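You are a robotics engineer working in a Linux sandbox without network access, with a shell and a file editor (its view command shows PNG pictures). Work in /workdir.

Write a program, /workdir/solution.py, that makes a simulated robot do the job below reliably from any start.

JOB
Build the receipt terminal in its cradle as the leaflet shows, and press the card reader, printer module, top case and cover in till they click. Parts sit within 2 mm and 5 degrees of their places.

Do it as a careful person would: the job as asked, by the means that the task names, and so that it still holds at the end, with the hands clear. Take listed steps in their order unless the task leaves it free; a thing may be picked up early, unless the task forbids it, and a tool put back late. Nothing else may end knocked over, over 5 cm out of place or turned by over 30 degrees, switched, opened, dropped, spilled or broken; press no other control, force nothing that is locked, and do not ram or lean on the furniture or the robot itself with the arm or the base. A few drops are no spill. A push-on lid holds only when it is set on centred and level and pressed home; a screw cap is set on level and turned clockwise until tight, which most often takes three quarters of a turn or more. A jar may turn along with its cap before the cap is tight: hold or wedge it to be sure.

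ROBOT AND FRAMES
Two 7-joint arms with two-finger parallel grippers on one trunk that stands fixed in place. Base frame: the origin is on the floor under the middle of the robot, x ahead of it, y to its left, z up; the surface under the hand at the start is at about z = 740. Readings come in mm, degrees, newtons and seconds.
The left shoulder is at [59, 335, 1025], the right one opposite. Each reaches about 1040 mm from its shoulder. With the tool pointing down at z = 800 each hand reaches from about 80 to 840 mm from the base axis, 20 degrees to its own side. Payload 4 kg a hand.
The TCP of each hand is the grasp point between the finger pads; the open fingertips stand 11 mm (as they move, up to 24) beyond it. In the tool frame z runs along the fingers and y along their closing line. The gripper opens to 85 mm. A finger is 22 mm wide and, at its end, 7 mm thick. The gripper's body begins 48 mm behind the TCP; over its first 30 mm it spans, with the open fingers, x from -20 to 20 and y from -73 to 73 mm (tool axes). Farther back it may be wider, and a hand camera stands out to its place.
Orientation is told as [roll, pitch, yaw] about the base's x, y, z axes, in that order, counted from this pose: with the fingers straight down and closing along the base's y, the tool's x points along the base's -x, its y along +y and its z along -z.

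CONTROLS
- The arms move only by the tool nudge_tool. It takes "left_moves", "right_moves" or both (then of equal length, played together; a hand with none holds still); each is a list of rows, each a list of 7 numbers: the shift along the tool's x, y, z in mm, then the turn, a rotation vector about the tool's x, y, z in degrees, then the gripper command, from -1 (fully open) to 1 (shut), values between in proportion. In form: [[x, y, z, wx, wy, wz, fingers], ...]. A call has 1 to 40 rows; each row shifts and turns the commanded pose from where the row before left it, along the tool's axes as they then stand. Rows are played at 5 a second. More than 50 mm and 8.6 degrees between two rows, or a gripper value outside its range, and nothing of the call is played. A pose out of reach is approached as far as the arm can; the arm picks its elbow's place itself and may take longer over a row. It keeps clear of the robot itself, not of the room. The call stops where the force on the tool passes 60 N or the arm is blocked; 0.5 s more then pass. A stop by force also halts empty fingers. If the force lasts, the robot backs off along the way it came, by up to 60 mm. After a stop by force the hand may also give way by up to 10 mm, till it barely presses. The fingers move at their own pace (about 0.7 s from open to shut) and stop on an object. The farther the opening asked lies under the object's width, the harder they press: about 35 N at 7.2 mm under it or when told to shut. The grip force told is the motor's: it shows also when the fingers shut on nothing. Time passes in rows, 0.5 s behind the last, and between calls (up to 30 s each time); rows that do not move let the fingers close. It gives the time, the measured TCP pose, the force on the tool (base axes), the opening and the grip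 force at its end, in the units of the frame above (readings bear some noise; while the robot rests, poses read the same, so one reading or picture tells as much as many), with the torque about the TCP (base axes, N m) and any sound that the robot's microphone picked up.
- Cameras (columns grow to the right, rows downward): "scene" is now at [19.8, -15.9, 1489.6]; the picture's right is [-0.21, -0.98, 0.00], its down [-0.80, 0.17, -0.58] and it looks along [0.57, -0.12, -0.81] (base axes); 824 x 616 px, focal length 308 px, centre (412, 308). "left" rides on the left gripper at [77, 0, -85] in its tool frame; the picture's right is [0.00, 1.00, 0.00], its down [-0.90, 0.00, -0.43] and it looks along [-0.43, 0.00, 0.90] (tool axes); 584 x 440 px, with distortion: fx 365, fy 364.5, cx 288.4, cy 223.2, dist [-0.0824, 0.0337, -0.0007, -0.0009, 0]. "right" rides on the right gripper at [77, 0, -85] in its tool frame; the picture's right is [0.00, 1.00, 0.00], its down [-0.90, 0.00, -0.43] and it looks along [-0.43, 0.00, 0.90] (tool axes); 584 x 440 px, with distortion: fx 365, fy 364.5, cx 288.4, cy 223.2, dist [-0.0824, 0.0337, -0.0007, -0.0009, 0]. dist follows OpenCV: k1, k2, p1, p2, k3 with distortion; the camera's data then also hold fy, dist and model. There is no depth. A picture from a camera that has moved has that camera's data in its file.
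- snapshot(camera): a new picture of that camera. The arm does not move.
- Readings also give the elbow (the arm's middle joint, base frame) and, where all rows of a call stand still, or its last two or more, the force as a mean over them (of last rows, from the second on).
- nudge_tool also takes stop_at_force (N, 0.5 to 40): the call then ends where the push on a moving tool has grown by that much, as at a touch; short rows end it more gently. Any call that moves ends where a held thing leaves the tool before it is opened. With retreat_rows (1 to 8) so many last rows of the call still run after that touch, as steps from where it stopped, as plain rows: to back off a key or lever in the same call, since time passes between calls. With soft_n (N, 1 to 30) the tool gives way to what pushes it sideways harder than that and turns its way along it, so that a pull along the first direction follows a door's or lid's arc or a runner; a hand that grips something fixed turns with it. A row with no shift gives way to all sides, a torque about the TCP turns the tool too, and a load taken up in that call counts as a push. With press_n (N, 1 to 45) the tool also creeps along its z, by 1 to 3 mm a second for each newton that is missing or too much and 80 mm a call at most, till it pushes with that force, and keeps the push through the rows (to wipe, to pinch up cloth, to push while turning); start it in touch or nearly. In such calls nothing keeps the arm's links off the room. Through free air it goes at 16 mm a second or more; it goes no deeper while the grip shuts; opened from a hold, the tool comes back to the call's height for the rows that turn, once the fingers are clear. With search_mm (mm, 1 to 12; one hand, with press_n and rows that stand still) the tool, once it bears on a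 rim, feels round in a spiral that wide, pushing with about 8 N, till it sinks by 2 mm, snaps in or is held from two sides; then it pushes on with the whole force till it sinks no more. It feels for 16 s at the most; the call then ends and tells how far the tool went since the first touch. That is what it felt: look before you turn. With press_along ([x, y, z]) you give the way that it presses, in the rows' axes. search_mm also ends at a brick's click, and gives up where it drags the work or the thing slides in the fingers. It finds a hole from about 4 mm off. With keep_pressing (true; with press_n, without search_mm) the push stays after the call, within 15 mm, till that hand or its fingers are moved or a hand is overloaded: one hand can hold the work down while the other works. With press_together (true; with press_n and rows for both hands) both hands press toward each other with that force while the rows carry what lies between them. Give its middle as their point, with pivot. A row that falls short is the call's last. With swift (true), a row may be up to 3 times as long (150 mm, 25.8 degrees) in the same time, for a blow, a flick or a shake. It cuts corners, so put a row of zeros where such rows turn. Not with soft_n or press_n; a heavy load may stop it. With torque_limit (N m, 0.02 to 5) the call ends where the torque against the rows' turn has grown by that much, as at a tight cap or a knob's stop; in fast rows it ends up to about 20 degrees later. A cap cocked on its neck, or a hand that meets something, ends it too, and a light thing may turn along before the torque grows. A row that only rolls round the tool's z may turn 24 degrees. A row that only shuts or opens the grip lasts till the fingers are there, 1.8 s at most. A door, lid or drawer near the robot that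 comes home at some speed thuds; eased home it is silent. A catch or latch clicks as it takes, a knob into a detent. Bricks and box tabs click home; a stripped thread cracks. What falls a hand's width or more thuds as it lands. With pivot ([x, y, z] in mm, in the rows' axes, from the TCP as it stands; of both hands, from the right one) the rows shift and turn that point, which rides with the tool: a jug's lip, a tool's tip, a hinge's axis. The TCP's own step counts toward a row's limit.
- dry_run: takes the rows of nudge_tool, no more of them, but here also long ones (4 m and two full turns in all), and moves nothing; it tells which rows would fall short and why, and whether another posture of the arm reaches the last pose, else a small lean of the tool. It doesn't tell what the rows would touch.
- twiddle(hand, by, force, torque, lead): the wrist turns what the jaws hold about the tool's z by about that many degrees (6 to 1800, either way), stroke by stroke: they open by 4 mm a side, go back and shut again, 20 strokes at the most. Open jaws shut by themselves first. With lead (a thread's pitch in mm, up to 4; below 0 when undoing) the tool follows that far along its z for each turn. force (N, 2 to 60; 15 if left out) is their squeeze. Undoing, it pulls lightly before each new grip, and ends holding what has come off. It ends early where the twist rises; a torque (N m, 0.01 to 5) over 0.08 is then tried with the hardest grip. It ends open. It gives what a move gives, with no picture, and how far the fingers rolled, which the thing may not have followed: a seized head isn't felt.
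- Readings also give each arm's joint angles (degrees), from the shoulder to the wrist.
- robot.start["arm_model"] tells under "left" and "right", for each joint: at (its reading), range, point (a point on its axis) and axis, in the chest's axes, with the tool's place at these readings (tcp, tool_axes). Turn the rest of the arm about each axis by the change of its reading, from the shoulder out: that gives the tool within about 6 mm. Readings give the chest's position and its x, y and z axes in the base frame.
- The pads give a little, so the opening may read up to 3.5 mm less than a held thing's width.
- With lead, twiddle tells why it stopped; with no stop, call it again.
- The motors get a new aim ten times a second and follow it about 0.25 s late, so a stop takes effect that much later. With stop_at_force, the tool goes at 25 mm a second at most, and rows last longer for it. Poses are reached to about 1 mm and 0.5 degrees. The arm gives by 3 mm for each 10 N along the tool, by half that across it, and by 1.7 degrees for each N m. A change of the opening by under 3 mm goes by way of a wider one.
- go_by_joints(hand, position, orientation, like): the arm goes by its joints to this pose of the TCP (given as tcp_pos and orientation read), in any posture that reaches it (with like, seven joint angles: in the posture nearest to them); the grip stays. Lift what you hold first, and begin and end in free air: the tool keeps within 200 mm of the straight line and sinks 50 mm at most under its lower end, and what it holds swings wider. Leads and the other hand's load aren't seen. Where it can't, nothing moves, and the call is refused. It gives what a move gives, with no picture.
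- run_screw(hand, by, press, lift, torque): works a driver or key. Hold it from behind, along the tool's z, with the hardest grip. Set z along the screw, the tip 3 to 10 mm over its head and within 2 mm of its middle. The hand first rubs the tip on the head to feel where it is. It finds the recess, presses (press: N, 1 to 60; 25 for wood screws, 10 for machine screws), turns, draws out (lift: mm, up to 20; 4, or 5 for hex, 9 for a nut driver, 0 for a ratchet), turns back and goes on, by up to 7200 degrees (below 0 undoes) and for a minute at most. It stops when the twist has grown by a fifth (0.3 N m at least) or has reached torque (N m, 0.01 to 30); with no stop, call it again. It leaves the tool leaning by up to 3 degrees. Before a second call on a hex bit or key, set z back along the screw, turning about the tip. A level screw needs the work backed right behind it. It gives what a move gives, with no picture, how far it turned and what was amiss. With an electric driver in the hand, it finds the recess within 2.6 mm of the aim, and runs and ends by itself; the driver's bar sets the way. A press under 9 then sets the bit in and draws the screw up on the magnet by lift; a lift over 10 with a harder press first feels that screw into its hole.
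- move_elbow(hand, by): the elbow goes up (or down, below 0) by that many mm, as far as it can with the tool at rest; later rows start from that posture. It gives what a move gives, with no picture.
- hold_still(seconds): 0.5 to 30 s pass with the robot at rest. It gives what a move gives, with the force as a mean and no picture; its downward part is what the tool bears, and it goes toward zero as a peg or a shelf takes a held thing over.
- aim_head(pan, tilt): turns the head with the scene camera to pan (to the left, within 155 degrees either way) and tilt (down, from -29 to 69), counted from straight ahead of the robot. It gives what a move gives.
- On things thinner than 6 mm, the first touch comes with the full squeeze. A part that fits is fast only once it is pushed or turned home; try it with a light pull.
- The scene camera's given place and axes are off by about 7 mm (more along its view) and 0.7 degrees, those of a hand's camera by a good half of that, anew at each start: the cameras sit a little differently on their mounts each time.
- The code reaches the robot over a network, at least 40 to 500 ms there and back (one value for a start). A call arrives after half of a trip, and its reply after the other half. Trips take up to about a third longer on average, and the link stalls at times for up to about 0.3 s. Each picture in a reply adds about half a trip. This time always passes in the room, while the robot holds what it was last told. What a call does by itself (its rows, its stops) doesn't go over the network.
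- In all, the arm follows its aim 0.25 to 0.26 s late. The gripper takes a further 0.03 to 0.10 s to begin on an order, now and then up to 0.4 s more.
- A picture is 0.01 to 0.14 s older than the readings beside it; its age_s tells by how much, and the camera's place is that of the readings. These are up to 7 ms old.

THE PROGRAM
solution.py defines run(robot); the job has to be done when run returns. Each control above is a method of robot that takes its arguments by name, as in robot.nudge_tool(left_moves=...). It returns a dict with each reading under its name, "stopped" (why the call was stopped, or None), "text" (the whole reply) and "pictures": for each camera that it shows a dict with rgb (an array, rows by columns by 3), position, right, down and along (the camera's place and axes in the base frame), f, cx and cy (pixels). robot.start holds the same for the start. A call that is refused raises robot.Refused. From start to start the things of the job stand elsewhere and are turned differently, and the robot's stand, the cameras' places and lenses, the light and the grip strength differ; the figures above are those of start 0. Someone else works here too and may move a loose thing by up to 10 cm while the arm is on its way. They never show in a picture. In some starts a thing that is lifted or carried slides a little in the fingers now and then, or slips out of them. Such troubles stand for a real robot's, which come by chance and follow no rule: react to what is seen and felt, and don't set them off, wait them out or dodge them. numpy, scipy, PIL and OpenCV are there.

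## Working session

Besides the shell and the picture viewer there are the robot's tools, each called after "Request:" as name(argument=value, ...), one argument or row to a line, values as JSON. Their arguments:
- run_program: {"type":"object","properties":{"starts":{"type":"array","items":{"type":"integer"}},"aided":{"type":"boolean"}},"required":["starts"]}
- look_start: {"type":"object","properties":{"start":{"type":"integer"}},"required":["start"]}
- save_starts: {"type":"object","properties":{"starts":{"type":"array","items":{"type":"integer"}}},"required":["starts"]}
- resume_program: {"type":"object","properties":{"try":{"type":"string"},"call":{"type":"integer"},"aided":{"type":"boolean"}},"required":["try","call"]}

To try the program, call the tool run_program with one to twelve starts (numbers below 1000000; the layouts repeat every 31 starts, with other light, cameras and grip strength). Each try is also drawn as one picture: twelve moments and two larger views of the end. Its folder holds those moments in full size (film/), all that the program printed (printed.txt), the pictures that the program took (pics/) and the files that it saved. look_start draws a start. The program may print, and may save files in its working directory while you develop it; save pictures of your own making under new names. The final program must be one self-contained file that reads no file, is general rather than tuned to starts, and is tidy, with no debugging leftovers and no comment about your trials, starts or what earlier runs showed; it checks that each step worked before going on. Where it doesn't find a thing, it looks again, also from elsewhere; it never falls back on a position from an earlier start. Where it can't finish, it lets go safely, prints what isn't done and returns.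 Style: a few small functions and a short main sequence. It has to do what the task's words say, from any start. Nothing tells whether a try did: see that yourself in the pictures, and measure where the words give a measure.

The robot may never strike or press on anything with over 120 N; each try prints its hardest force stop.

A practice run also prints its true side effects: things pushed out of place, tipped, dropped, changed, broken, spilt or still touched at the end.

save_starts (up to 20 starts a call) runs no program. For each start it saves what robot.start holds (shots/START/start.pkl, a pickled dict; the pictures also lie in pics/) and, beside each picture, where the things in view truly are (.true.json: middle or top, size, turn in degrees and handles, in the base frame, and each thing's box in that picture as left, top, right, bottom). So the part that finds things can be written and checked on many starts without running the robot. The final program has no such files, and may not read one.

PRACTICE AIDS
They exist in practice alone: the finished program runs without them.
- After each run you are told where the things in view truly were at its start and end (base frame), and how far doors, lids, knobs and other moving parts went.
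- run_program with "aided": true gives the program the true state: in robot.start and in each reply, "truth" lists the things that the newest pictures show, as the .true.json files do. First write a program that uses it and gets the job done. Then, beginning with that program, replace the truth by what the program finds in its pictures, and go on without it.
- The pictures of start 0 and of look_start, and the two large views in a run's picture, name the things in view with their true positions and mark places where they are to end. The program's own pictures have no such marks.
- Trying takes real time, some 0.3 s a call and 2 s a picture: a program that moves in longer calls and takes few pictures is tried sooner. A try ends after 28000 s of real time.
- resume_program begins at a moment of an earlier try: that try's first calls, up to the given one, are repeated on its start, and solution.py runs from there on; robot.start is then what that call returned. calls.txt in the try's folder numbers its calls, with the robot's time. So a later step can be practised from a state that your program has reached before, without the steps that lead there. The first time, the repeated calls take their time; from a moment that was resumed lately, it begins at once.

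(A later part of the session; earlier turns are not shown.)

```bash
cd /workdir && cat dev/p5*.py
```

```text
# ---------------------------------------------------------------- the parts

@dataclass(frozen=True)
class Grip:
    """A hold on a part, in the part's axes."""
    tips: tuple                  # where the fingertips are
    axis: int                    # the axis along which they close
    width: float
    lean: float = 24             # how far the hand may lean about that axis
    cost: float = 0
    up: tuple = field(default=(0, 0, 1), compare=False)

    def tool(self, flip, lean):
        """The tool's pose; flip (1 or -1) tells which way round the hand stands."""
        tips, closing = np.eye(4), flip * np.eye(3)[self.axis]
        tips[:3] = np.c_[np.cross(closing, self.up), closing, self.up, self.tips]
        leant = pose((0, 0, 11 * abs(np.sin(np.radians(lean)))), (0, lean, 0))
        return tips @ leant @ DOWN @ flat(0, 0, -tip_reach(self.width - 1))


@dataclass(eq=False)
class Part:
    """A part of the terminal and how it goes in."""
    name: str
    shape: Shape
    seat: tuple                  # its x and z in the case
    entry: float                 # the height over the seat at which it meets its neighbours
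    grips: list                  # the holds for which the case has room
    press: tuple = None          # for a part that clicks, the x, z and opening at which the fingertips can press it
    turns: tuple = (0,)          # the ways round that it may sit
    slant: float = 0             # how far behind the seat it has to come in
    landing: np.ndarray = field(default_factory=pose)    # where it is let go, seen from the seat
    rest: float = 0              # how high over the bench it is laid out
    where: np.ndarray = None
    seated: bool = False
    doubts: int = 0              # how often it has been left in the case in vain
    missed: list = field(default_factory=list)           # the grips that have come to nothing

    def lies_flat(self):
        height = self.where[2, 3] - BENCH_HEIGHT
        return tilt_of(self.where) < 0.01 and min(abs(height), abs(height - self.rest)) < 0.01

    def clicks_in_grip(self):
        """Whether it is pressed home while still held; the card reader is let go first."""
        return bool(self.press) and self.shape is not READER

    def spare_grips(self):
        """Holds across the whole part as it lies now, for setting it down in a better way."""
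        shape, vertical = self.shape, self.where[2, :3]
        waist = (*shape.middle[:2], shape.solids[0][0][:, 2].mean())
        for axis in np.flatnonzero((shape.size < 80) & (np.abs(vertical) < 0.75)):
            up = unit(vertical * (np.arange(3) != axis))
            length = max(np.diag(shape.size)[np.arange(3) != axis], key=np.linalg.norm)
            for shift, depth in itertools.product((0, -0.3, 0.3), (6, 2.7)):
                tips = (shape.middle if axis == 2 else waist) + shift * length - depth * up
                yield Grip(tuple(np.round(2 * tips) / 2), axis, shape.size[axis], 45, 12 + 24 * abs(shift) - depth, up)


def parts_list():
    """The parts in the leaflet's order."""
    nose_up = pose((13.6, 0, 0), (0, 12, 0)) @ flat(-14, 0, 0)
    return [
        Part("card reader", READER, (-77.8, 11), 5, [Grip((0, 0, 3.5), 0, 28, 9)], press=(0, 9.7, 0), landing=nose_up),
        Part("battery", BATTERY, (-16, 11), 7, [Grip((-7, 0, 7.5), 1, 38, 21)]),
        Part("main board", BOARD, (-36, 30), 6, [Grip((0, 0, -4), 1, 56), Grip((0, 0, -0.7), 1, 56, 6, 5)], rest=14),
        Part("printer module", PRINTER, (69.5, 11), 24, [Grip((1.5, 0, 23), 1, 71)], press=(1.5, 32, 58)),
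        Part("keypad", KEYPAD, (-68, 35.5), 8, [Grip((0, 0, 5.5), 0, 51.4, 12)]),
        Part("display", DISPLAY, (-3, 35.5), 8, [Grip((0, 0, -0.7), 1, 76, 6)], turns=(0, 180)),
        Part("top case", TOP_CASE, (-35.5, 30), 18, [Grip((-7, 0, 18), 1, 78, 18)], press=(6.5, 16.2, 0)),
        Part("paper roll", ROLL, (78, 15.4), 26, [Grip((0, 0, 20), 1, 57), Grip((6.5, 0, 26), 1, 57, 24, 60)],
             turns=(0, 180), landing=flat(0, 0, 7.1)),
        Part("cover", COVER, (69.5, 30), 24, [Grip((0, 0, 26), 1, 32), Grip((0, 0, 26), 0, 12, 24, 15)],
             press=(0, 35, 0), slant=1.4)]


class Bench:
    """What is known of the things on the bench; the case lies in the cradle with a little play."""

    def __init__(self, robot):
        self.hands, self.parts = [Hand(robot, "left"), Hand(robot, "right")], parts_list()
        self.cradle, self.case, self.fixtures, self.shaken = None, None, [], False

    def scene(self, without=None):
        things = [(BENCH, self.cradle), (NEST, self.cradle), (CASE, self.case), *self.fixtures]
        things += [(part.shape, part.where) for part in self.parts]
        return [(shape, where) for shape, where in things if shape is not without and where is not None]

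    def backdrop(self):
        return [(LEAFLET, self.cradle), (WALL, self.cradle)]

    def seats(self, part):
        return [self.case @ flat(part.seat[0], 0, part.seat[1], turn) for turn in part.turns]

    def carry_height(self, part):
        return max(apply(where, shape.corners)[:, 2].max() for shape, where in self.scene(part.shape)) + 22

    def clicks(self):
        """The clicks heard beyond those of the seated parts; below 0, one of these has come loose."""
        return sum(hand.clicks for hand in self.hands) - sum(part.seated for part in self.parts if part.press)

    def nearest_hand(self, point):
        return min(self.hands, key=lambda hand: np.linalg.norm(point - hand.shoulder))

    def travel(self, hand, target):
        """Take the hand across the bench, with the other one out of the way and keeping off the leaflet."""
        self.hands[hand is self.hands[0]].park()
        limit = 700 if self.cradle is None else self.cradle[0, 3] + 130
        far = gap(hand.aim, target)[1] > 20 or abs(hand.aim[1, 3] - target[1, 3]) > 80
        hand.move(*(flat(limit - tool[0, 3], 0, 0) @ tool for tool in (hand.aim, target) if far and tool[0, 3] > limit),
                  target)

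    def views(self, hand, point, rolls, distance=220):
        """Pictures of the point from the sides that these angles of the last joint give, as far as there is room."""
        pictures, hand.opening = [], 85
        for roll in rolls:
            tool = hand.viewpoint(point, distance, roll)
            if clearance(tool, 85, self.backdrop()) > 15:
                self.travel(hand, tool)
                pictures.append(hand.look())
        return pictures


# ---------------------------------------------------------------- surveying

def survey(bench):
    """Pictures of the whole bench from both hands."""
    pictures = []
    for hand in bench.hands:
        hand.opening = 85
        for x, y in ((420, 340), (650, 330), (650, 110), (420, 110)):
            bench.travel(hand, tool_pose((x, y * hand.sign, 1005), 15 * hand.sign * (y > 200)))
            pictures.append((hand, hand.look()))
    return pictures


def calibrate_hand(bench, hand):
    """Look at the cradle from all round, to learn where it is and how the camera sits on the hand."""
    views = ((150, 260, -60), (100, 190, 60), (40, 260, 60), (-20, 190, -60), (-80, 260, -60), (-140, 190, 60))
    for _ in range(3):
        pictures = [picture for roll, distance, x in views
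                    for picture in bench.views(hand, apply(bench.cradle, (x, 0, 20)), [roll], distance)]
        hand.correction, bench.cradle, miss = calibrate(pictures, bench.cradle)
        note("calibrated", hand.side, six(hand.correction), six(bench.cradle), round(miss, 2))
        if miss < 0.5:
            return
    raise Stuck(f"the {hand.side} camera's pictures of the cradle do not agree")


def open_ground(bench, part, ruled_out=()):
    """A test for the places where the part could be: round the cradle, off the leaflets, and not in another thing."""
    others = [other.where for other in bench.parts if not (other is part or other.where is None or other.seated)]

    def allowed(where):
        x, y, _ = apply(inv(bench.cradle) @ where, part.shape.middle)
        in_cradle = abs(x) < 118 and abs(y) < 52 and part.shape.lowest(where) < BENCH_HEIGHT + 5
        in_leaflet = x > 195 and (abs(y) < 205 or y < -370)
        return (abs(y) < 500 and not in_cradle and not in_leaflet
                and all(gap(where, other)[0] > 25 for other in (*others, *ruled_out)))

    return allowed


def spot_part(bench, part, pictures, ruled_out=()):
    """Pick the part out in pictures of the whole bench; a faint likeness counts only once it has gone missing."""
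    heights = {BENCH_HEIGHT, BENCH_HEIGHT + part.rest}
    where, merit = detect(pictures, part.shape, heights, bench.scene(part.shape), open_ground(bench, part, ruled_out))
    note("spotted", part.name, where is not None and six(where), round(merit, 2))
    if merit > (0.2 if ruled_out else 0.5):
        part.where = where


def get_bearings(bench):
    """Find the cradle, calibrate both cameras on it and find the parts."""
    for hand in bench.hands:
        hand.unwind()
    for _ in range(2):
        views = survey(bench)
        where, merit = detect([picture for _, picture in views], CRADLE, [BENCH_HEIGHT], TABLE)
        if merit > 0.5:
            break
    else:
        raise Stuck("the cradle is not to be seen")
    bench.cradle = where
    for hand in bench.hands[::-1]:
        calibrate_hand(bench, hand)
    bench.case = bench.cradle
    for hand, picture in views:
        picture.pose = picture.reported @ hand.correction
    pictures = [picture for _, picture in views]
    for part in sorted(bench.parts, key=lambda part: part.shape is PRINTER):
        spot_part(bench, part, pictures)
    bench.fixtures = [(BOARD_REST, part.where) for part in bench.parts if part.rest and part.where is not None]
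    where, merit = detect(pictures, ROLL_REST, [BENCH_HEIGHT], bench.scene())
    note("roll rest", six(inv(bench.cradle) @ where), round(merit, 2))
    bench.fixtures += [(ROLL_REST, where)] * int(merit > 0.6)


def level_pose(part, where):
    """The nearest pose in which the part lies flat on the bench or on its rest."""
    x, y, z = apply(where, part.shape.middle) - part.shape.middle * (0, 0, 1)
    level = flat(x, y, min((BENCH_HEIGHT, BENCH_HEIGHT + part.rest), key=lambda height: abs(height - z)), yaw_of(where))
    return level @ flat(*-part.shape.middle[:2], 0)


def examine(bench, part, enough, again=True):
    """Look for the part from close by, round where it is thought to be; tells if its merit there is enough."""
    shape, scene = part.shape, bench.scene(part.shape)
    point = apply(level_pose(part, part.where), shape.middle)
    hand = bench.nearest_hand(point)
    pictures = bench.views(hand, point, (20, 140)) or bench.views(hand, point, (175,), 300)
    if not pictures:
        return False
    where, merit = measure(pictures, shape, both_ways(level_pose(part, part.where)), scene, (4, 4, 0, 0, 0, 4))
    where, merit = best_of([(where, merit), measure(pictures, shape, both_ways(where)[1:], scene, 2 * ON_PLANE)])
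    note("close", part.name, six(where), round(merit, 2))
    if merit < 0.62 or not part.lies_flat():
        pictures += bench.views(hand, point, (80, -100), 290)
        seat = raised(bench.seats(part)[0], 1.5)
        where, merit = detect_askew(pictures, shape, scene + bench.backdrop(), open_ground(bench, part), seat)
        note("askew", part.name, six(where), round(merit, 2))
        level, level_merit = measure(pictures, shape, both_ways(level_pose(part, where)), scene, 2 * ON_PLANE)
        note("level", six(level), round(level_merit, 2))
        where, merit = best_of([(where, merit), (level, level_merit + 0.04)])
    if again and merit > 0.35 and np.linalg.norm((apply(where, shape.middle) - point)[:2]) > 60:
        part.where = where
        return examine(bench, part, enough, False)
    if merit < enough:
        return False
    spin = np.degrees(np.arctan2(where[2, 0], where[2, 2])) * (shape is ROLL)
    part.where = moved(shape, where, np.array((0, 0, 0, 0, spin, 0)))
    return True


def locate(bench, part):
    """Measure where the part lies; if it is not where it was, look for it all over the bench and in the case."""
    ruled_out = []
    for attempt in range(5):
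        if part.where is not None:
            if examine(bench, part, 0.52 - 0.025 * attempt):
                return
            ruled_out.append(part.where)
        if attempt in (1, 3):
            part.where = bench.cradle @ flat(55 * (attempt - 2), 0, 30)
        else:
            spot_part(bench, part, [picture for _, picture in survey(bench)], ruled_out)
    raise Stuck(f"the {part.name} is not to be seen")


# ---------------------------------------------------------------- planning

HAND_BODY = Shape(box((-20, 20), (-73, 73), (-78, -48), BLACK), box((-40, 100), (-40, 40), (-200, -70), BLACK))


@dataclass
class Plan:
    """One hand takes a part with this grip (tool is its pose in the part's axes) and brings it to the goal."""
    cost: float
    hand: Hand
    grip: Grip
    tool: np.ndarray
    goal: np.ndarray
    seats: bool


def clearance(tool, opening, things):
    """How far the hand stays from these things."""
    fingers, room = finger_shape(opening), np.inf
    points = np.vstack([fingers.corners, fingers.points[::3], HAND_BODY.points[::4]])
    span = 110 + 2 * tilt_of(tool @ DOWN)
    for shape, where in things:
        seen = inv(where) @ tool
        if np.linalg.norm(seen[:3, 3] - shape.middle) < span + np.linalg.norm(shape.size) / 2:
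            room = min(room, shape.clearance(apply(seen, points)), fingers.clearance(apply(inv(seen), shape.points)))
    return room


def awkwardness(bench, hand, width, tool, lift, things=()):
    """The cost of holding a part with the tool at this pose, among these things; inf where the hand cannot."""
    above, lean = raised(tool, lift), max(tilt_of(tool @ DOWN) - 25, 0)
    if lean > 30 or finger_shape(width).lowest(tool) < BENCH_HEIGHT - 3 or HAND_BODY.lowest(tool) < BENCH_HEIGHT + 10:
        return np.inf
    opening = min(width + 6, 85)
    if not (hand.reaches(tool) and hand.reaches(above)) or clearance(tool, opening, bench.backdrop()) < 6:
        return np.inf
    stretch, roll = np.linalg.norm(hand.stretch(above)), abs(hand.spin_of(tool)[1]) + 1.5 * lean
    room, across = clearance(tool, opening, things), -hand.sign * tool[1, 3]
    return (3 * max(5 - room, 0) ** 2 + max(stretch - 690, 0) / 3 + max(roll - 155, 0) / 2 + max(across - 120, 0) / 4
            + lean / 2)


def best_plan(bench, part, start, grips, goals, seats):
    """The best way to take the part in one of these grips from start to one of the goals, given as (pose, cost)."""
    best = Plan(np.inf, None, None, None, None, seats)
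    height, things = bench.carry_height(part), bench.scene(part.shape)[1:]
    for share, grip, hand, flip in itertools.product(sorted(range(-6, 7), key=abs), grips, bench.hands, (1, -1)):
        tool = grip.tool(flip, share * grip.lean / 6)
        cost = grip.cost + 3 * abs(share) + 10 * part.missed.count(grip) ** 2
        if cost + min(extra for _, extra in goals) < best.cost:
            cost += awkwardness(bench, hand, grip.width, start @ tool, height - part.shape.lowest(start), things)
        for goal, extra in goals:
            if cost + extra < best.cost:
                end, near = (goal @ part.landing, ()) if seats else (goal, things)
                extra += awkwardness(bench, hand, grip.width, end @ tool, height - part.shape.lowest(end), near)
                best = min(best, Plan(cost + extra, hand, grip, tool, goal, seats), key=lambda plan: plan.cost)
    return best


def seating_plan(bench, part, start):
    return best_plan(bench, part, start, part.grips, [(seat, 0) for seat in bench.seats(part)], True)


def shove_plan(bench, point, heading, length, things):
    """The best way to set the shut fingertips down behind a point and go so far past it: cost, hand, pose, shift."""
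    hand, way, options = bench.nearest_hand(point), bearing(heading), []
    for back, turn, *lean in itertools.product((20, 34), (0, 180), range(-30, 31, 15), range(0, -50, -9), [0]):
        tool = tool_pose(point - back * way, heading + turn, lean) @ flat(0, 0, -tip_reach(0))
        tool = raised(tool, point[2] - finger_shape(0).lowest(tool))
        cost = awkwardness(bench, hand, 0, tool, 55, things) + tilt_of(tool @ DOWN) / 4 + back / 10
        options.append((cost, hand, tool, (back + length) * way))
    return min(options, key=lambda option: option[0])


def free_places(bench, part):
    """The part at every heading on the roomiest spot in front of the cradle.

    A part that leans may be set down as it is; an overturned one also on a side, or on an edge to fall on its feet.
    """
    outlines = np.vstack([apply(where, shape.points)[:, :2] for shape, where in bench.scene(part.shape)[1:]])

    def merit(point):
        room = np.linalg.norm(outlines - point[:2], axis=1).min()
        return min(room - np.linalg.norm(part.shape.high[:2]), 45) - abs(point[1]) / 10 + point[0] / 50

    spot = max((apply(bench.cradle, (x, y, 0)) for x in range(-250, -160, 20) for y in range(-300, 301, 20)), key=merit)
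    turns = [UPRIGHT, tilt_of(part.where) * unit(np.cross(part.where[2, :3], (0, 0, 1)))][:2 - part.lies_flat()]
    if tilt_of(part.where) > 40:
        turns += [*OVERTURNED, *(share * np.array(turn) for turn in OVERTURNED[1:] for share in (0.55, 0.78))]
    return [flat(*spot, yaw) @ part.shape.laid(turn) for turn in turns for yaw in range(0, 360, 30)]


def choose_plan(bench, part):
    """Straight into the case if that goes well; else first to a spot from which it does."""
    plans = [seating_plan(bench, part, part.where)] if part.lies_flat() else []
    if not plans or plans[0].cost > 25:
        places = [(place, 25 + tilt_of(place) if tilt_of(place) > 1 else 10 + seating_plan(bench, part, place).cost)
                  for place in free_places(bench, part)]
        grips = [*part.grips * int(tilt_of(part.where) < 60), *part.spare_grips()]
        plans.append(best_plan(bench, part, part.where, grips, places, False))
    return min(plans, key=lambda plan: plan.cost)
```

```bash
cd /workdir && cat dev/p6*.py; cat dev/spy.py dev/drop.py dev/build.sh dev/final.sh
```

```text
# ---------------------------------------------------------------- handling

class Load:
    """A part in a hand; held is its pose in the tool's axes."""

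    def __init__(self, bench, part, plan):
        self.bench, self.part, self.hand, self.grip = bench, part, plan.hand, plan.grip
        pictures, scene = [self.hand.look()], bench.scene(part.shape)
        self.check_width()
        spread = 1.5 * ON_PLANE if part.lies_flat() else 3 * FREE
        where, support = fit(pictures, part.shape, part.where, scene, spread)
        if support < 0.38 or gap(where, part.where)[0] > 2.7 * spread[0]:
            raise Trouble(f"the {part.name} does not lie in the fingers as it should")
        self.held = self.taken = inv(self.hand.tool) @ where
        self.markings = Markings(pictures[0], part.shape, where)
        self.bias = inv(fit(pictures, part.shape, where, scene, FREE)[0]) @ where

    def check_width(self):
        if not self.hand.holds_something() or abs(self.hand.width - self.grip.width) > 4:
            raise Trouble(f"the {self.part.name} is not in the fingers")

    def where(self):
        return self.hand.tool @ self.held

    def tool_for(self, where):
        return where @ inv(self.held)

    def credit(self, picture, where, support):
        """How credible this pose is, by its edges and markings; a part does not slide upward."""
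        rise = where[2, 3] - (self.hand.tool @ self.taken)[2, 3]
        return support + self.markings.match(picture, where) - 0.06 * max(rise - 1, 0)

    def recheck(self):
        """Look whether the part has slid in the fingers; tells whether it can be made out."""
        picture, shape, scene = self.hand.look(), self.part.shape, self.bench.scene(self.part.shape)
        where = self.where()
        fits = [fit([picture], shape, where, scene, spread) for spread in (FREE, (4, 4, 4, 6, 6, 2))]
        seen, support = max(((seen @ self.bias, support) for seen, support in fits),
                            key=lambda result: self.credit(picture, *result))
        note("in hand", six(inv(where) @ seen), round(support, 2))
        if support < 0.35:
            return False
        shift, turn = gap(seen, where)
        slid = where[2, 3] - seen[2, 3] > 1.2 or shift > 2.6 or turn > 3.2
        fits = [fit([picture], shape, start, scene, 0.7 * ON_PLANE) for start in (where, seen)[:1 + slid]]
        self.held = inv(self.hand.tool) @ max(fits, key=lambda result: self.credit(picture, *result))[0]
        note("   held", six(inv(where) @ self.where()), np.round([self.credit(picture, *result) for result in fits], 2))
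        return True

    def carry(self, goal, stop, spare=0):
        """Lift the part over the other things and bring it down to this height over the goal; tells if it touches."""
        shape, height = self.part.shape, self.bench.carry_height(self.part) + spare
        self.hand.move(raised(self.hand.aim, max(height - shape.lowest(self.where()), 0)), step=15)
        self.bench.travel(self.hand, self.tool_for(raised(goal, max(height - shape.lowest(goal), stop))))
        self.check_width()
        return self.hand.creep(self.tool_for(raised(goal, stop)), force=4, step=4)

    def release(self, away):
        """Open the fingers as far as there is room, so that they catch on nothing, and leave in this direction."""
        hand, things = self.hand, self.bench.scene(self.part.shape)[1:]
        self.part.where, hand.load = self.where(), None
        play = max((6, 3.5), key=lambda play: min(clearance(hand.tool, round(hand.width + play), things), 1))
        hand.grip(hand.width + play)
        hand.move(pose(45 * np.array(away)) @ hand.aim, step=8)


def pick(bench, part, plan):
    """Look at the part from straight above, go down on it with care and take it."""
    hand, grip, shape, scene = plan.hand, plan.grip, part.shape, bench.scene(part.shape)
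    lift = bench.carry_height(part) - shape.lowest(part.where) + min(tilt_of(part.where), 30)
    hand.opening = min(grip.width + 24, 85)
    part.missed.append(grip)
    bench.travel(hand, raised(part.where @ plan.tool, lift))
    spread, spare = (3 * ON_PLANE, 6) if part.lies_flat() else (0.7 * FREE, 25)
    where, support = fit([hand.look()], shape, part.where, scene, spread)
    if support < 0.4:
        raise Trouble(f"the {part.name} is not where it was")
    part.where, grasp = where, where @ plan.tool
    play = max((10, 7, 4), key=lambda play: min(clearance(grasp, grip.width + play, scene[1:]), play / 2 - 3))
    hand.opening = min(grip.width + play, 85)
    start = where @ pose(np.multiply(grip.up, ((shape.corners - grip.tips) @ grip.up).max() + spare)) @ plan.tool
    hand.move(start, step=20)
    if play < 10:
        hand.trim(start, 0.6)
    if hand.creep(grasp, 6) and hand.tool[2, 3] > grasp[2, 3] + 2.5:
        raise Trouble(f"the fingers met something at the {part.name}")
    hand.trim(grasp, 0.9)
    hand.grip(grip.width - 7.5)
    hand.load = Load(bench, part, plan)
    part.missed.pop()
    return hand.load


def put_down(load, place, spare=0):
    """Set the part down on the bench; spare is extra room under it on the way."""
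    spare += min(tilt_of(load.where()) + tilt_of(place), 90) / 3
    load.carry(place, 14 + spare, spare)
    if load.recheck():
        load.hand.creep(load.tool_for(raised(place, 10)), force=3, step=3)
    load.hand.creep(load.tool_for(raised(place, -5)), force=2, step=1.5)
    load.release(-load.hand.tool[:3, 2])
    load.part.where = level_pose(load.part, load.part.where)


def shove(bench, hand, tool, shift, force):
    """Set the shut fingertips down at this pose and push along the shift, with this force at most."""
    hand.opening = 0
    bench.travel(hand, raised(tool, 55))
    if not hand.creep(tool, force=4, step=3):
        hand.creep(pose(shift) @ tool, force, step=1.5)
    hand.move(pose(-3 * unit(shift)) @ hand.aim, raised(pose(-3 * unit(shift)) @ hand.aim, 55), step=10)


def draw_near(bench, part):
    """Where no grip fits, rake the part toward the robot."""
    shape, options = part.shape, []
    middle, corners = apply(part.where, shape.middle), apply(part.where, shape.corners)
    for heading in range(90, 271, 15):
        way = bearing(heading)
        behind = np.r_[(middle + way * np.min((corners - middle) @ way))[:2], corners[:, 2].min() + 2]
        cost, *stroke = shove_plan(bench, behind, heading, 55, bench.scene()[1:])
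        room = min(other.clearance(apply(inv(where) @ pose(length * way) @ part.where, shape.points))
                   for other, where in bench.scene(shape)[1:] + bench.backdrop() for length in (25, 50, 75))
        distance = np.linalg.norm(middle + 60 * way - stroke[0].shoulder)
        options.append((cost + distance / 2 + 5 * max(12 - room, 0), stroke, way))
    cost, stroke, way = min(options, key=lambda option: option[0])
    if cost == np.inf:
        raise Stuck(f"the {part.name} is out of reach")
    note("## shove", round(cost), way.round(2), lean_of(stroke[1]).round())
    shove(bench, *stroke, force=18)
    part.where = pose(60 * way) @ part.where


def lower_in(load, seat):
    """Lower the part to its landing; where it catches, line it up anew, and then try a little to each side."""
    hand, part = load.hand, load.part
    aim, limit = (1, 2.5) if part.clicks_in_grip() else (-2.5, 1.8)
    caught = load.carry(seat @ part.landing, part.entry + 5)
    rings = [r * bearing(angle + 45 * (r - 1)) for r in (1, 2) for angle in (180, 0, 90, 270)]
    for shift in [(0, 0, 0), (0, 0, 0), *rings]:
        if caught:
            hand.move(raised(hand.tool, 3), step=5)
        load.check_width()
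        if not load.recheck():
            raise Trouble(f"the {part.name} cannot be made out in the fingers")
        landing = pose(shift) @ seat @ part.landing
        height = load.where()[2, 3] - landing[2, 3] - 0.5 if caught else part.entry + 2
        if height > part.entry + 8:
            break
        hand.trim(load.tool_for(flat(part.slant * min(height / 16, 1), 0, height) @ landing), 0.45)
        hand.creep(load.tool_for(raised(landing, aim)), force=4, step=1)
        caught = load.where()[2, 3] - landing[2, 3] > limit
        note("lowered", part.name, np.round(shift[:2], 1), six(inv(seat @ part.landing) @ load.where()), load.bench.clicks() > 0)
        if load.bench.clicks() > 0 or hand.holds_something() and not caught:
            return
    raise Trouble(f"the {part.name} catches on its way in")


def push_till_click(bench, hand, clicks):
    for depth in (6, 14):
        if bench.clicks() < clicks:
            hand.push(depth)
            note("pushed", six(hand.tool), bench.clicks() >= clicks)


def seat_part(load, seat):
    lower_in(load, seat)
    if load.part.clicks_in_grip():
        push_till_click(load.bench, load.hand, 1)
    if load.part.shape is ROLL:
        load.hand.trim(load.tool_for(raised(seat @ load.part.landing, 2)), 0.45)
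    load.release((0, 0, 1))


def press_home(bench, part, plan):
    """Press on the part with the fingertips until it clicks."""
    hand, clicks = plan.hand, bench.clicks() + 1
    x, z, hand.opening = part.press
    touch = plan.goal @ pose((x, 0, z), turn_of(plan.tool)) @ flat(0, 0, -tip_reach(hand.opening))
    bench.travel(hand, raised(touch, 45))
    hand.move(raised(touch, 24), step=10)
    hand.trim(raised(touch, 24), 0.9)
    hand.creep(raised(touch, -3), force=3, step=1.5)
    note("fingertips", six(inv(touch) @ hand.tool), bench.clicks() >= clicks)
    if hand.tool[2, 3] < touch[2, 3] + 9:
        push_till_click(bench, hand, clicks)
    hand.move(raised(hand.aim, 45), step=10)


def nearest_seat(bench, part):
    return min(bench.seats(part), key=lambda seat: gap(seat, part.where)[1])


def near_seat(bench, part, above=0, aside=2):
    """Whether the part lies in its place, or up to so much over or beside it."""
    offset = inv(nearest_seat(bench, part)) @ part.where
    x, y, z = apply(offset, part.shape.middle) - part.shape.middle
    return np.hypot(x, y) < aside and -2 < z < 2 + above and np.linalg.norm(turn_of(offset)) < 4 + 2 * above


def centre_roll(bench, part):
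    """The roll has play along its axis: close the fingertips to its length round the top of its place."""
    seat, grip = bench.seats(part)[0], part.grips[1]
    plan = best_plan(bench, part, seat, [grip], [(seat, 0)], False)
    hand, tool = plan.hand, seat @ plan.tool
    note("## centre", round(plan.cost), plan.grip, lean_of(tool))
    hand.opening = grip.width + 11
    bench.travel(hand, raised(tool, 45))
    hand.move(raised(tool, 8), step=10)
    hand.trim(raised(tool, 8), 0.45)
    hand.creep(tool, force=3, step=1)
    hand.grip(grip.width - 0.5)
    hand.trim(tool, 0.45)
    hand.grip(grip.width + 8)
    hand.move(raised(hand.aim, 45), step=10)


def look_into_case(bench, hand, point):
    """Pictures of this point of the case, which is measured anew; an end that rides on the cradle is nudged back in."""
    pictures, scene = bench.views(hand, point, (20, 140), 230), bench.scene(CASE)
    case, support = fit(pictures, CASE, bench.case, scene, 0.6 * ON_PLANE)
    tilted, better = fit(pictures, CASE, raised(bench.cradle, 2), scene, (2, 2, 4, 2.5, 2, 1))
    if support < min(better - 0.14, 0.65) and tilted[2, 3] > BENCH_HEIGHT + 3:
        end = np.sign(tilted[2, 0])
        for x, y, heading in ((105 * end, 0, 90 + 90 * end), (85 * end, 43, -90), (85 * end, -43, 90)):
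            cost, *stroke = shove_plan(bench, apply(bench.cradle, (x, y, 23.5)), heading, -7, scene[1:])
            if cost < 150:
                shove(bench, *stroke, force=6)
        raise Trouble("the case had ridden up on the cradle")
    if support > 0.4 and gap(case, bench.cradle)[0] < 2.5:
        bench.case = case
    return pictures


def inspect(bench, hand, part):
    """Tell whether the part sits in its place."""
    part.where = nearest_seat(bench, part)
    pictures = look_into_case(bench, hand, apply(part.where, (0, 0, part.shape.top)))
    seat = nearest_seat(bench, part)
    part.where, support = fit(pictures, part.shape, seat, bench.scene(part.shape), 1.5 * FREE)
    note("inspect", part.name, six(inv(seat) @ part.where), round(support, 2), "case", six(inv(bench.cradle) @ bench.case))
    return support > 0.4 and near_seat(bench, part)


def free_hands(bench):
    """Leave both hands empty and above the things; what one still carries is set down on a free spot."""
    for hand in bench.hands:
        hand.settle()
        load, hand.aim = hand.load, hand.tool
        if load and hand.holds_something():
            spare = 0 if abs(hand.width - load.grip.width) < 2 and load.recheck() else 50
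            place = min(free_places(bench, load.part), key=lambda place: gap(place, load.where())[1] / 10
                        + awkwardness(bench, hand, load.grip.width, load.tool_for(place), 60))
            put_down(load, place, spare)
        elif load:
            load.part.where, hand.load = load.where(), None
        if hand.holds_something():
            hand.grip(hand.width + 10)
        if hand.aim[2, 3] < 840:
            hand.move(raised(hand.aim, 850 - hand.aim[2, 3]), step=10)


def confirm_last(bench, hand):
    """After a mishap, see that the case and the loose part put in last still sit, and put them back if not."""
    bench.shaken, last = False, next((part for part in bench.parts[::-1] if part.seated), None)
    if last is None or last.press:
        look_into_case(bench, hand, apply(bench.case, (0, 0, 20)))
    elif not inspect(bench, hand, last):
        last.seated = False
        install(bench, last)


def refasten(bench):
    """If a catch has been heard to let go, see to the parts that have clicked before until it takes again."""
    for part in [part for part in bench.parts[::-1] if part.seated and part.press]:
        if bench.clicks() < 0:
            plan = seating_plan(bench, part, nearest_seat(bench, part))
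            if inspect(bench, plan.hand, part):
                press_home(bench, part, plan)
            else:
                part.seated = False
                install(bench, part)
    if bench.clicks() < 0:
        raise Trouble("a part has come loose and does not click again")


def attempt(bench, part):
    """One try at getting the part from where it is to its place, or to a spot from which that will go."""
    refasten(bench)
    locate(bench, part)
    margins = (4, 2.8) if part.press else (0, 4.5) if part.shape is ROLL else ()
    if part.doubts < 2 + (part.shape is ROLL) and near_seat(bench, part, *margins) or part.press and bench.clicks() > 0:
        plan = seating_plan(bench, part, nearest_seat(bench, part))
        note("## in place", part.name)
    else:
        plan, part.doubts = choose_plan(bench, part), 0
        if plan.cost == np.inf:
            note("## draw near", part.name)
            draw_near(bench, part)
            return False
        note("## plan", part.name, plan.hand.side, round(plan.cost), "Grip", np.round(plan.grip.tips, 1), plan.grip.axis, lean_of(part.where @ plan.tool).round(), lean_of(plan.goal @ plan.tool).round(), "seat" if plan.seats else six(plan.goal))
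        if plan.seats and bench.shaken:
            confirm_last(bench, plan.hand)
        load = pick(bench, part, plan)
        if not plan.seats:
            put_down(load, plan.goal)
            return False
        seat_part(load, plan.goal)
    part.doubts += 1
    if part.press and bench.clicks() < 1:
        press_home(bench, part, plan)
    in_place = inspect(bench, plan.hand, part)
    for _ in range(2):
        if part.shape is ROLL and near_seat(bench, part, *margins) and not near_seat(bench, part, aside=1.4):
            centre_roll(bench, part)
            in_place = inspect(bench, plan.hand, part)
    if not (bench.clicks() > 0 if part.press else in_place):
        raise Trouble(f"the {part.name} does not sit in its place")
    return True


def install(bench, part):
    """Get the part into its place, starting afresh after each thing that goes wrong."""
    for count in range(12):
        try:
            if count:
                free_hands(bench)
            part.seated = attempt(bench, part)
        except Trouble as trouble:
            print(f"Starting again: {trouble}.")
            bench.shaken = True
        if part.seated:
            return
    raise Stuck(f"the {part.name} did not go in")


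def run(robot):
    bench = Bench(robot)
    try:
        get_bearings(bench)
        for part in bench.parts:
            install(bench, part)
        print("The terminal is built.")
    except Exception as trouble:
        note(traceback.format_exc())
        print(f"Stopped: {trouble}. Not done: {', '.join(part.name for part in bench.parts if not part.seated)}.")
    try:
        free_hands(bench)
        for hand in bench.hands:
            hand.park()
    except (Trouble, robot.Refused) as trouble:
        print(f"The hands are not parked: {trouble}.")


# ======== development harness
import pickle, time, traceback
np.set_printoptions(suppress=True, linewidth=220)
TRUE={'green battery':'battery','main board':'board','keypad':'keypad','display':'display','small paper roll':'roll','card reader':'reader','terminal printer module':'printer','top case':'top case','printer cover':'cover','bottom case':'cradle'}
NAMES={id(v):k for k,v in list(globals().items()) if isinstance(v,Shape)}
LOG=dict(calls=[],pics=[],fits=[],truth={},first={});TR=[]
def six(T): return np.r_[T[:3,3],turn_of(T)].round(2)
def tpose(t): return flat(*t['centre'][:2],740 if t['name']=='bottom case' else t['foot_top_z'][0],t.get('yaw',0)+90)
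def note(*a): TR.append(' '.join(str(x) for x in a))
_print=print
def print(*a): _print(*a);note('##',*a)
class Spy:
    def __init__(s,r): s.r=r;s.start=r.start;s.Refused=r.Refused;s.n=0;s.side='left';s.see(r.start)
    def see(s,r):
        for t in r.get('truth') or []:
            if t['name'] in TRUE: LOG['truth'][TRUE[t['name']]]=t;LOG['first'].setdefault(TRUE[t['name']],t)
    def __getattr__(s,name):
        def call(**k):
            r=getattr(s.r,name)(**k);s.n+=1;s.see(r)
            s.side='left' if 'left_moves' in k else 'right' if 'right_moves' in k else k.get('hand',s.side)
            d=s.side;o={a:b for a,b in k.items() if not a.endswith('_moves')}
            if name=='snapshot': s.truth=r.get('truth')
            elif name!='hold_still' or k['seconds']!=0.5:
                st=r.get('stopped') or ''
                note(s.n,d[0],len(k.get(d+'_moves',[])) or name,*[f'{a[:6]}={b}' for a,b in o.items()],*r.get(d+'_tcp_pos',[]),'|',*r.get(d+'_orientation',[]),'F',*r.get(d+'_force',[]),'w',r.get(d+'_grip_width'),'FORCE' if 'as was asked' in st else st,r.get('heard',''))
                if 'press_n' in k or name=='dry_run': note('   ',[l for l in r['text'].split('\n') if not l.startswith(('left','right','chest','head','t:'))])
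            s.last=r;LOG['calls'].append((name,k,{a:b for a,b in r.items() if a not in('pictures','text','truth')}))
            return r
        return call
_look=Hand.look
def look(h):
    p=_look(h);p.no=len(LOG['pics']);d=h.robot.last['pictures'][h.side]
    LOG['pics'].append(dict(side=h.side,data=dict(d,rgb=cv2.imencode('.png',d['rgb'])[1]),tool=h.tool,width=h.width,C=h.correction,call=h.robot.n,truth=h.robot.truth,force=h.reply.get(h.side+'_mean force')))
    note(h.robot.n,'pic',p.no,h.side,h.tool[:3,3].round(1),'F',h.reply.get(h.side+'_mean force'));return p
Hand.look=look
_fit=fit
def fit(pictures,shape,where,scene,spread,*a,**k):
    W,s=_fit(pictures,shape,where,scene,spread,*a,**k);picture=pictures[0]
    if not QUIET:
        LOG['fits'].append(dict(pic=picture.no,shape=NAMES[id(shape)],start=where,where=W,support=s,spread=spread,scene=[(NAMES[id(a)],b) for a,b in scene]))
        note('   fit',len(LOG['fits'])-1,'pic',picture.no,NAMES[id(shape)],six(inv(where)@W),'s',round(s,2))
    return W,s
QUIET=[]
def quiet(name):
    f=globals().get(name)
    def g(*a,**k):
        QUIET.append(1)
        try: return f(*a,**k)
        finally: QUIET.pop()
    if f: globals()[name]=g
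quiet('calibrate');quiet('detect');quiet('detect_askew')
_askew=detect_askew
def detect_askew(pictures,shape,scene,*a):
    t=time.time();W,m=_askew(pictures,shape,scene,*a)
    note('   askewno',len(LOG.get('askew',[])),'pics',pictures[0].no)
    LOG.setdefault('askew',[]).append(dict(pics=[p.no for p in pictures],shape=NAMES[id(shape)],scene=[(NAMES[id(a)],b) for a,b in scene],where=W,merit=m,time=time.time()-t))
    return W,m
main=run
def run(robot):
    try: main(Spy(robot))
    except Exception: print(traceback.format_exc()[-900:])
    pickle.dump(LOG,open('log.pkl','wb'));open('trace.txt','w').write('\n'.join(TR)+'\n')


# ======== development: let each part fall once, near its seat
_carry=Load.carry;DROPPED=set();RNG=None
def carry(load,goal,stop,spare=0):
    global RNG
    part,hand=load.part,load.hand
    RNG=RNG or np.random.default_rng(int(abs(hand.tool[0,3])*1000)%9973)
    if part.name not in DROPPED and goal[2,3]>745:
        DROPPED.add(part.name);h=load.bench.carry_height(part)
        hand.move(raised(hand.aim,max(h-load.where()[2,3],0)),step=15)
        a=RNG.uniform(0,2*np.pi);u=np.array([np.cos(a)*.5,np.sin(a),0]);r=RNG.uniform(0,45)
        at=pose(u*r)@raised(goal,h-goal[2,3])@pose(turn=(RNG.normal(0,3),RNG.normal(0,3),RNG.normal(0,r/2)))
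        if not hand.reaches(load.tool_for(at)): at=pose(u*r*.3)@raised(goal,h-goal[2,3])
        load.bench.travel(hand,load.tool_for(at))
        hand.grip(hand.width+7);hand.opening=min(hand.width,85)
        note('## DROP',part.name,round(r));raise Trouble('dropped on purpose')
    return _carry(load,goal,stop,spare)
Load.carry=carry
#!/bin/bash
cd /workdir; cat dev/p[0-9]_*.py > dev/sol.py; cat dev/sol.py "$@" > solution.py
#!/bin/bash
cd /workdir; cat dev/p[0-9]_*.py | grep -v '^ *note(' > ${1:-solution.py}
```

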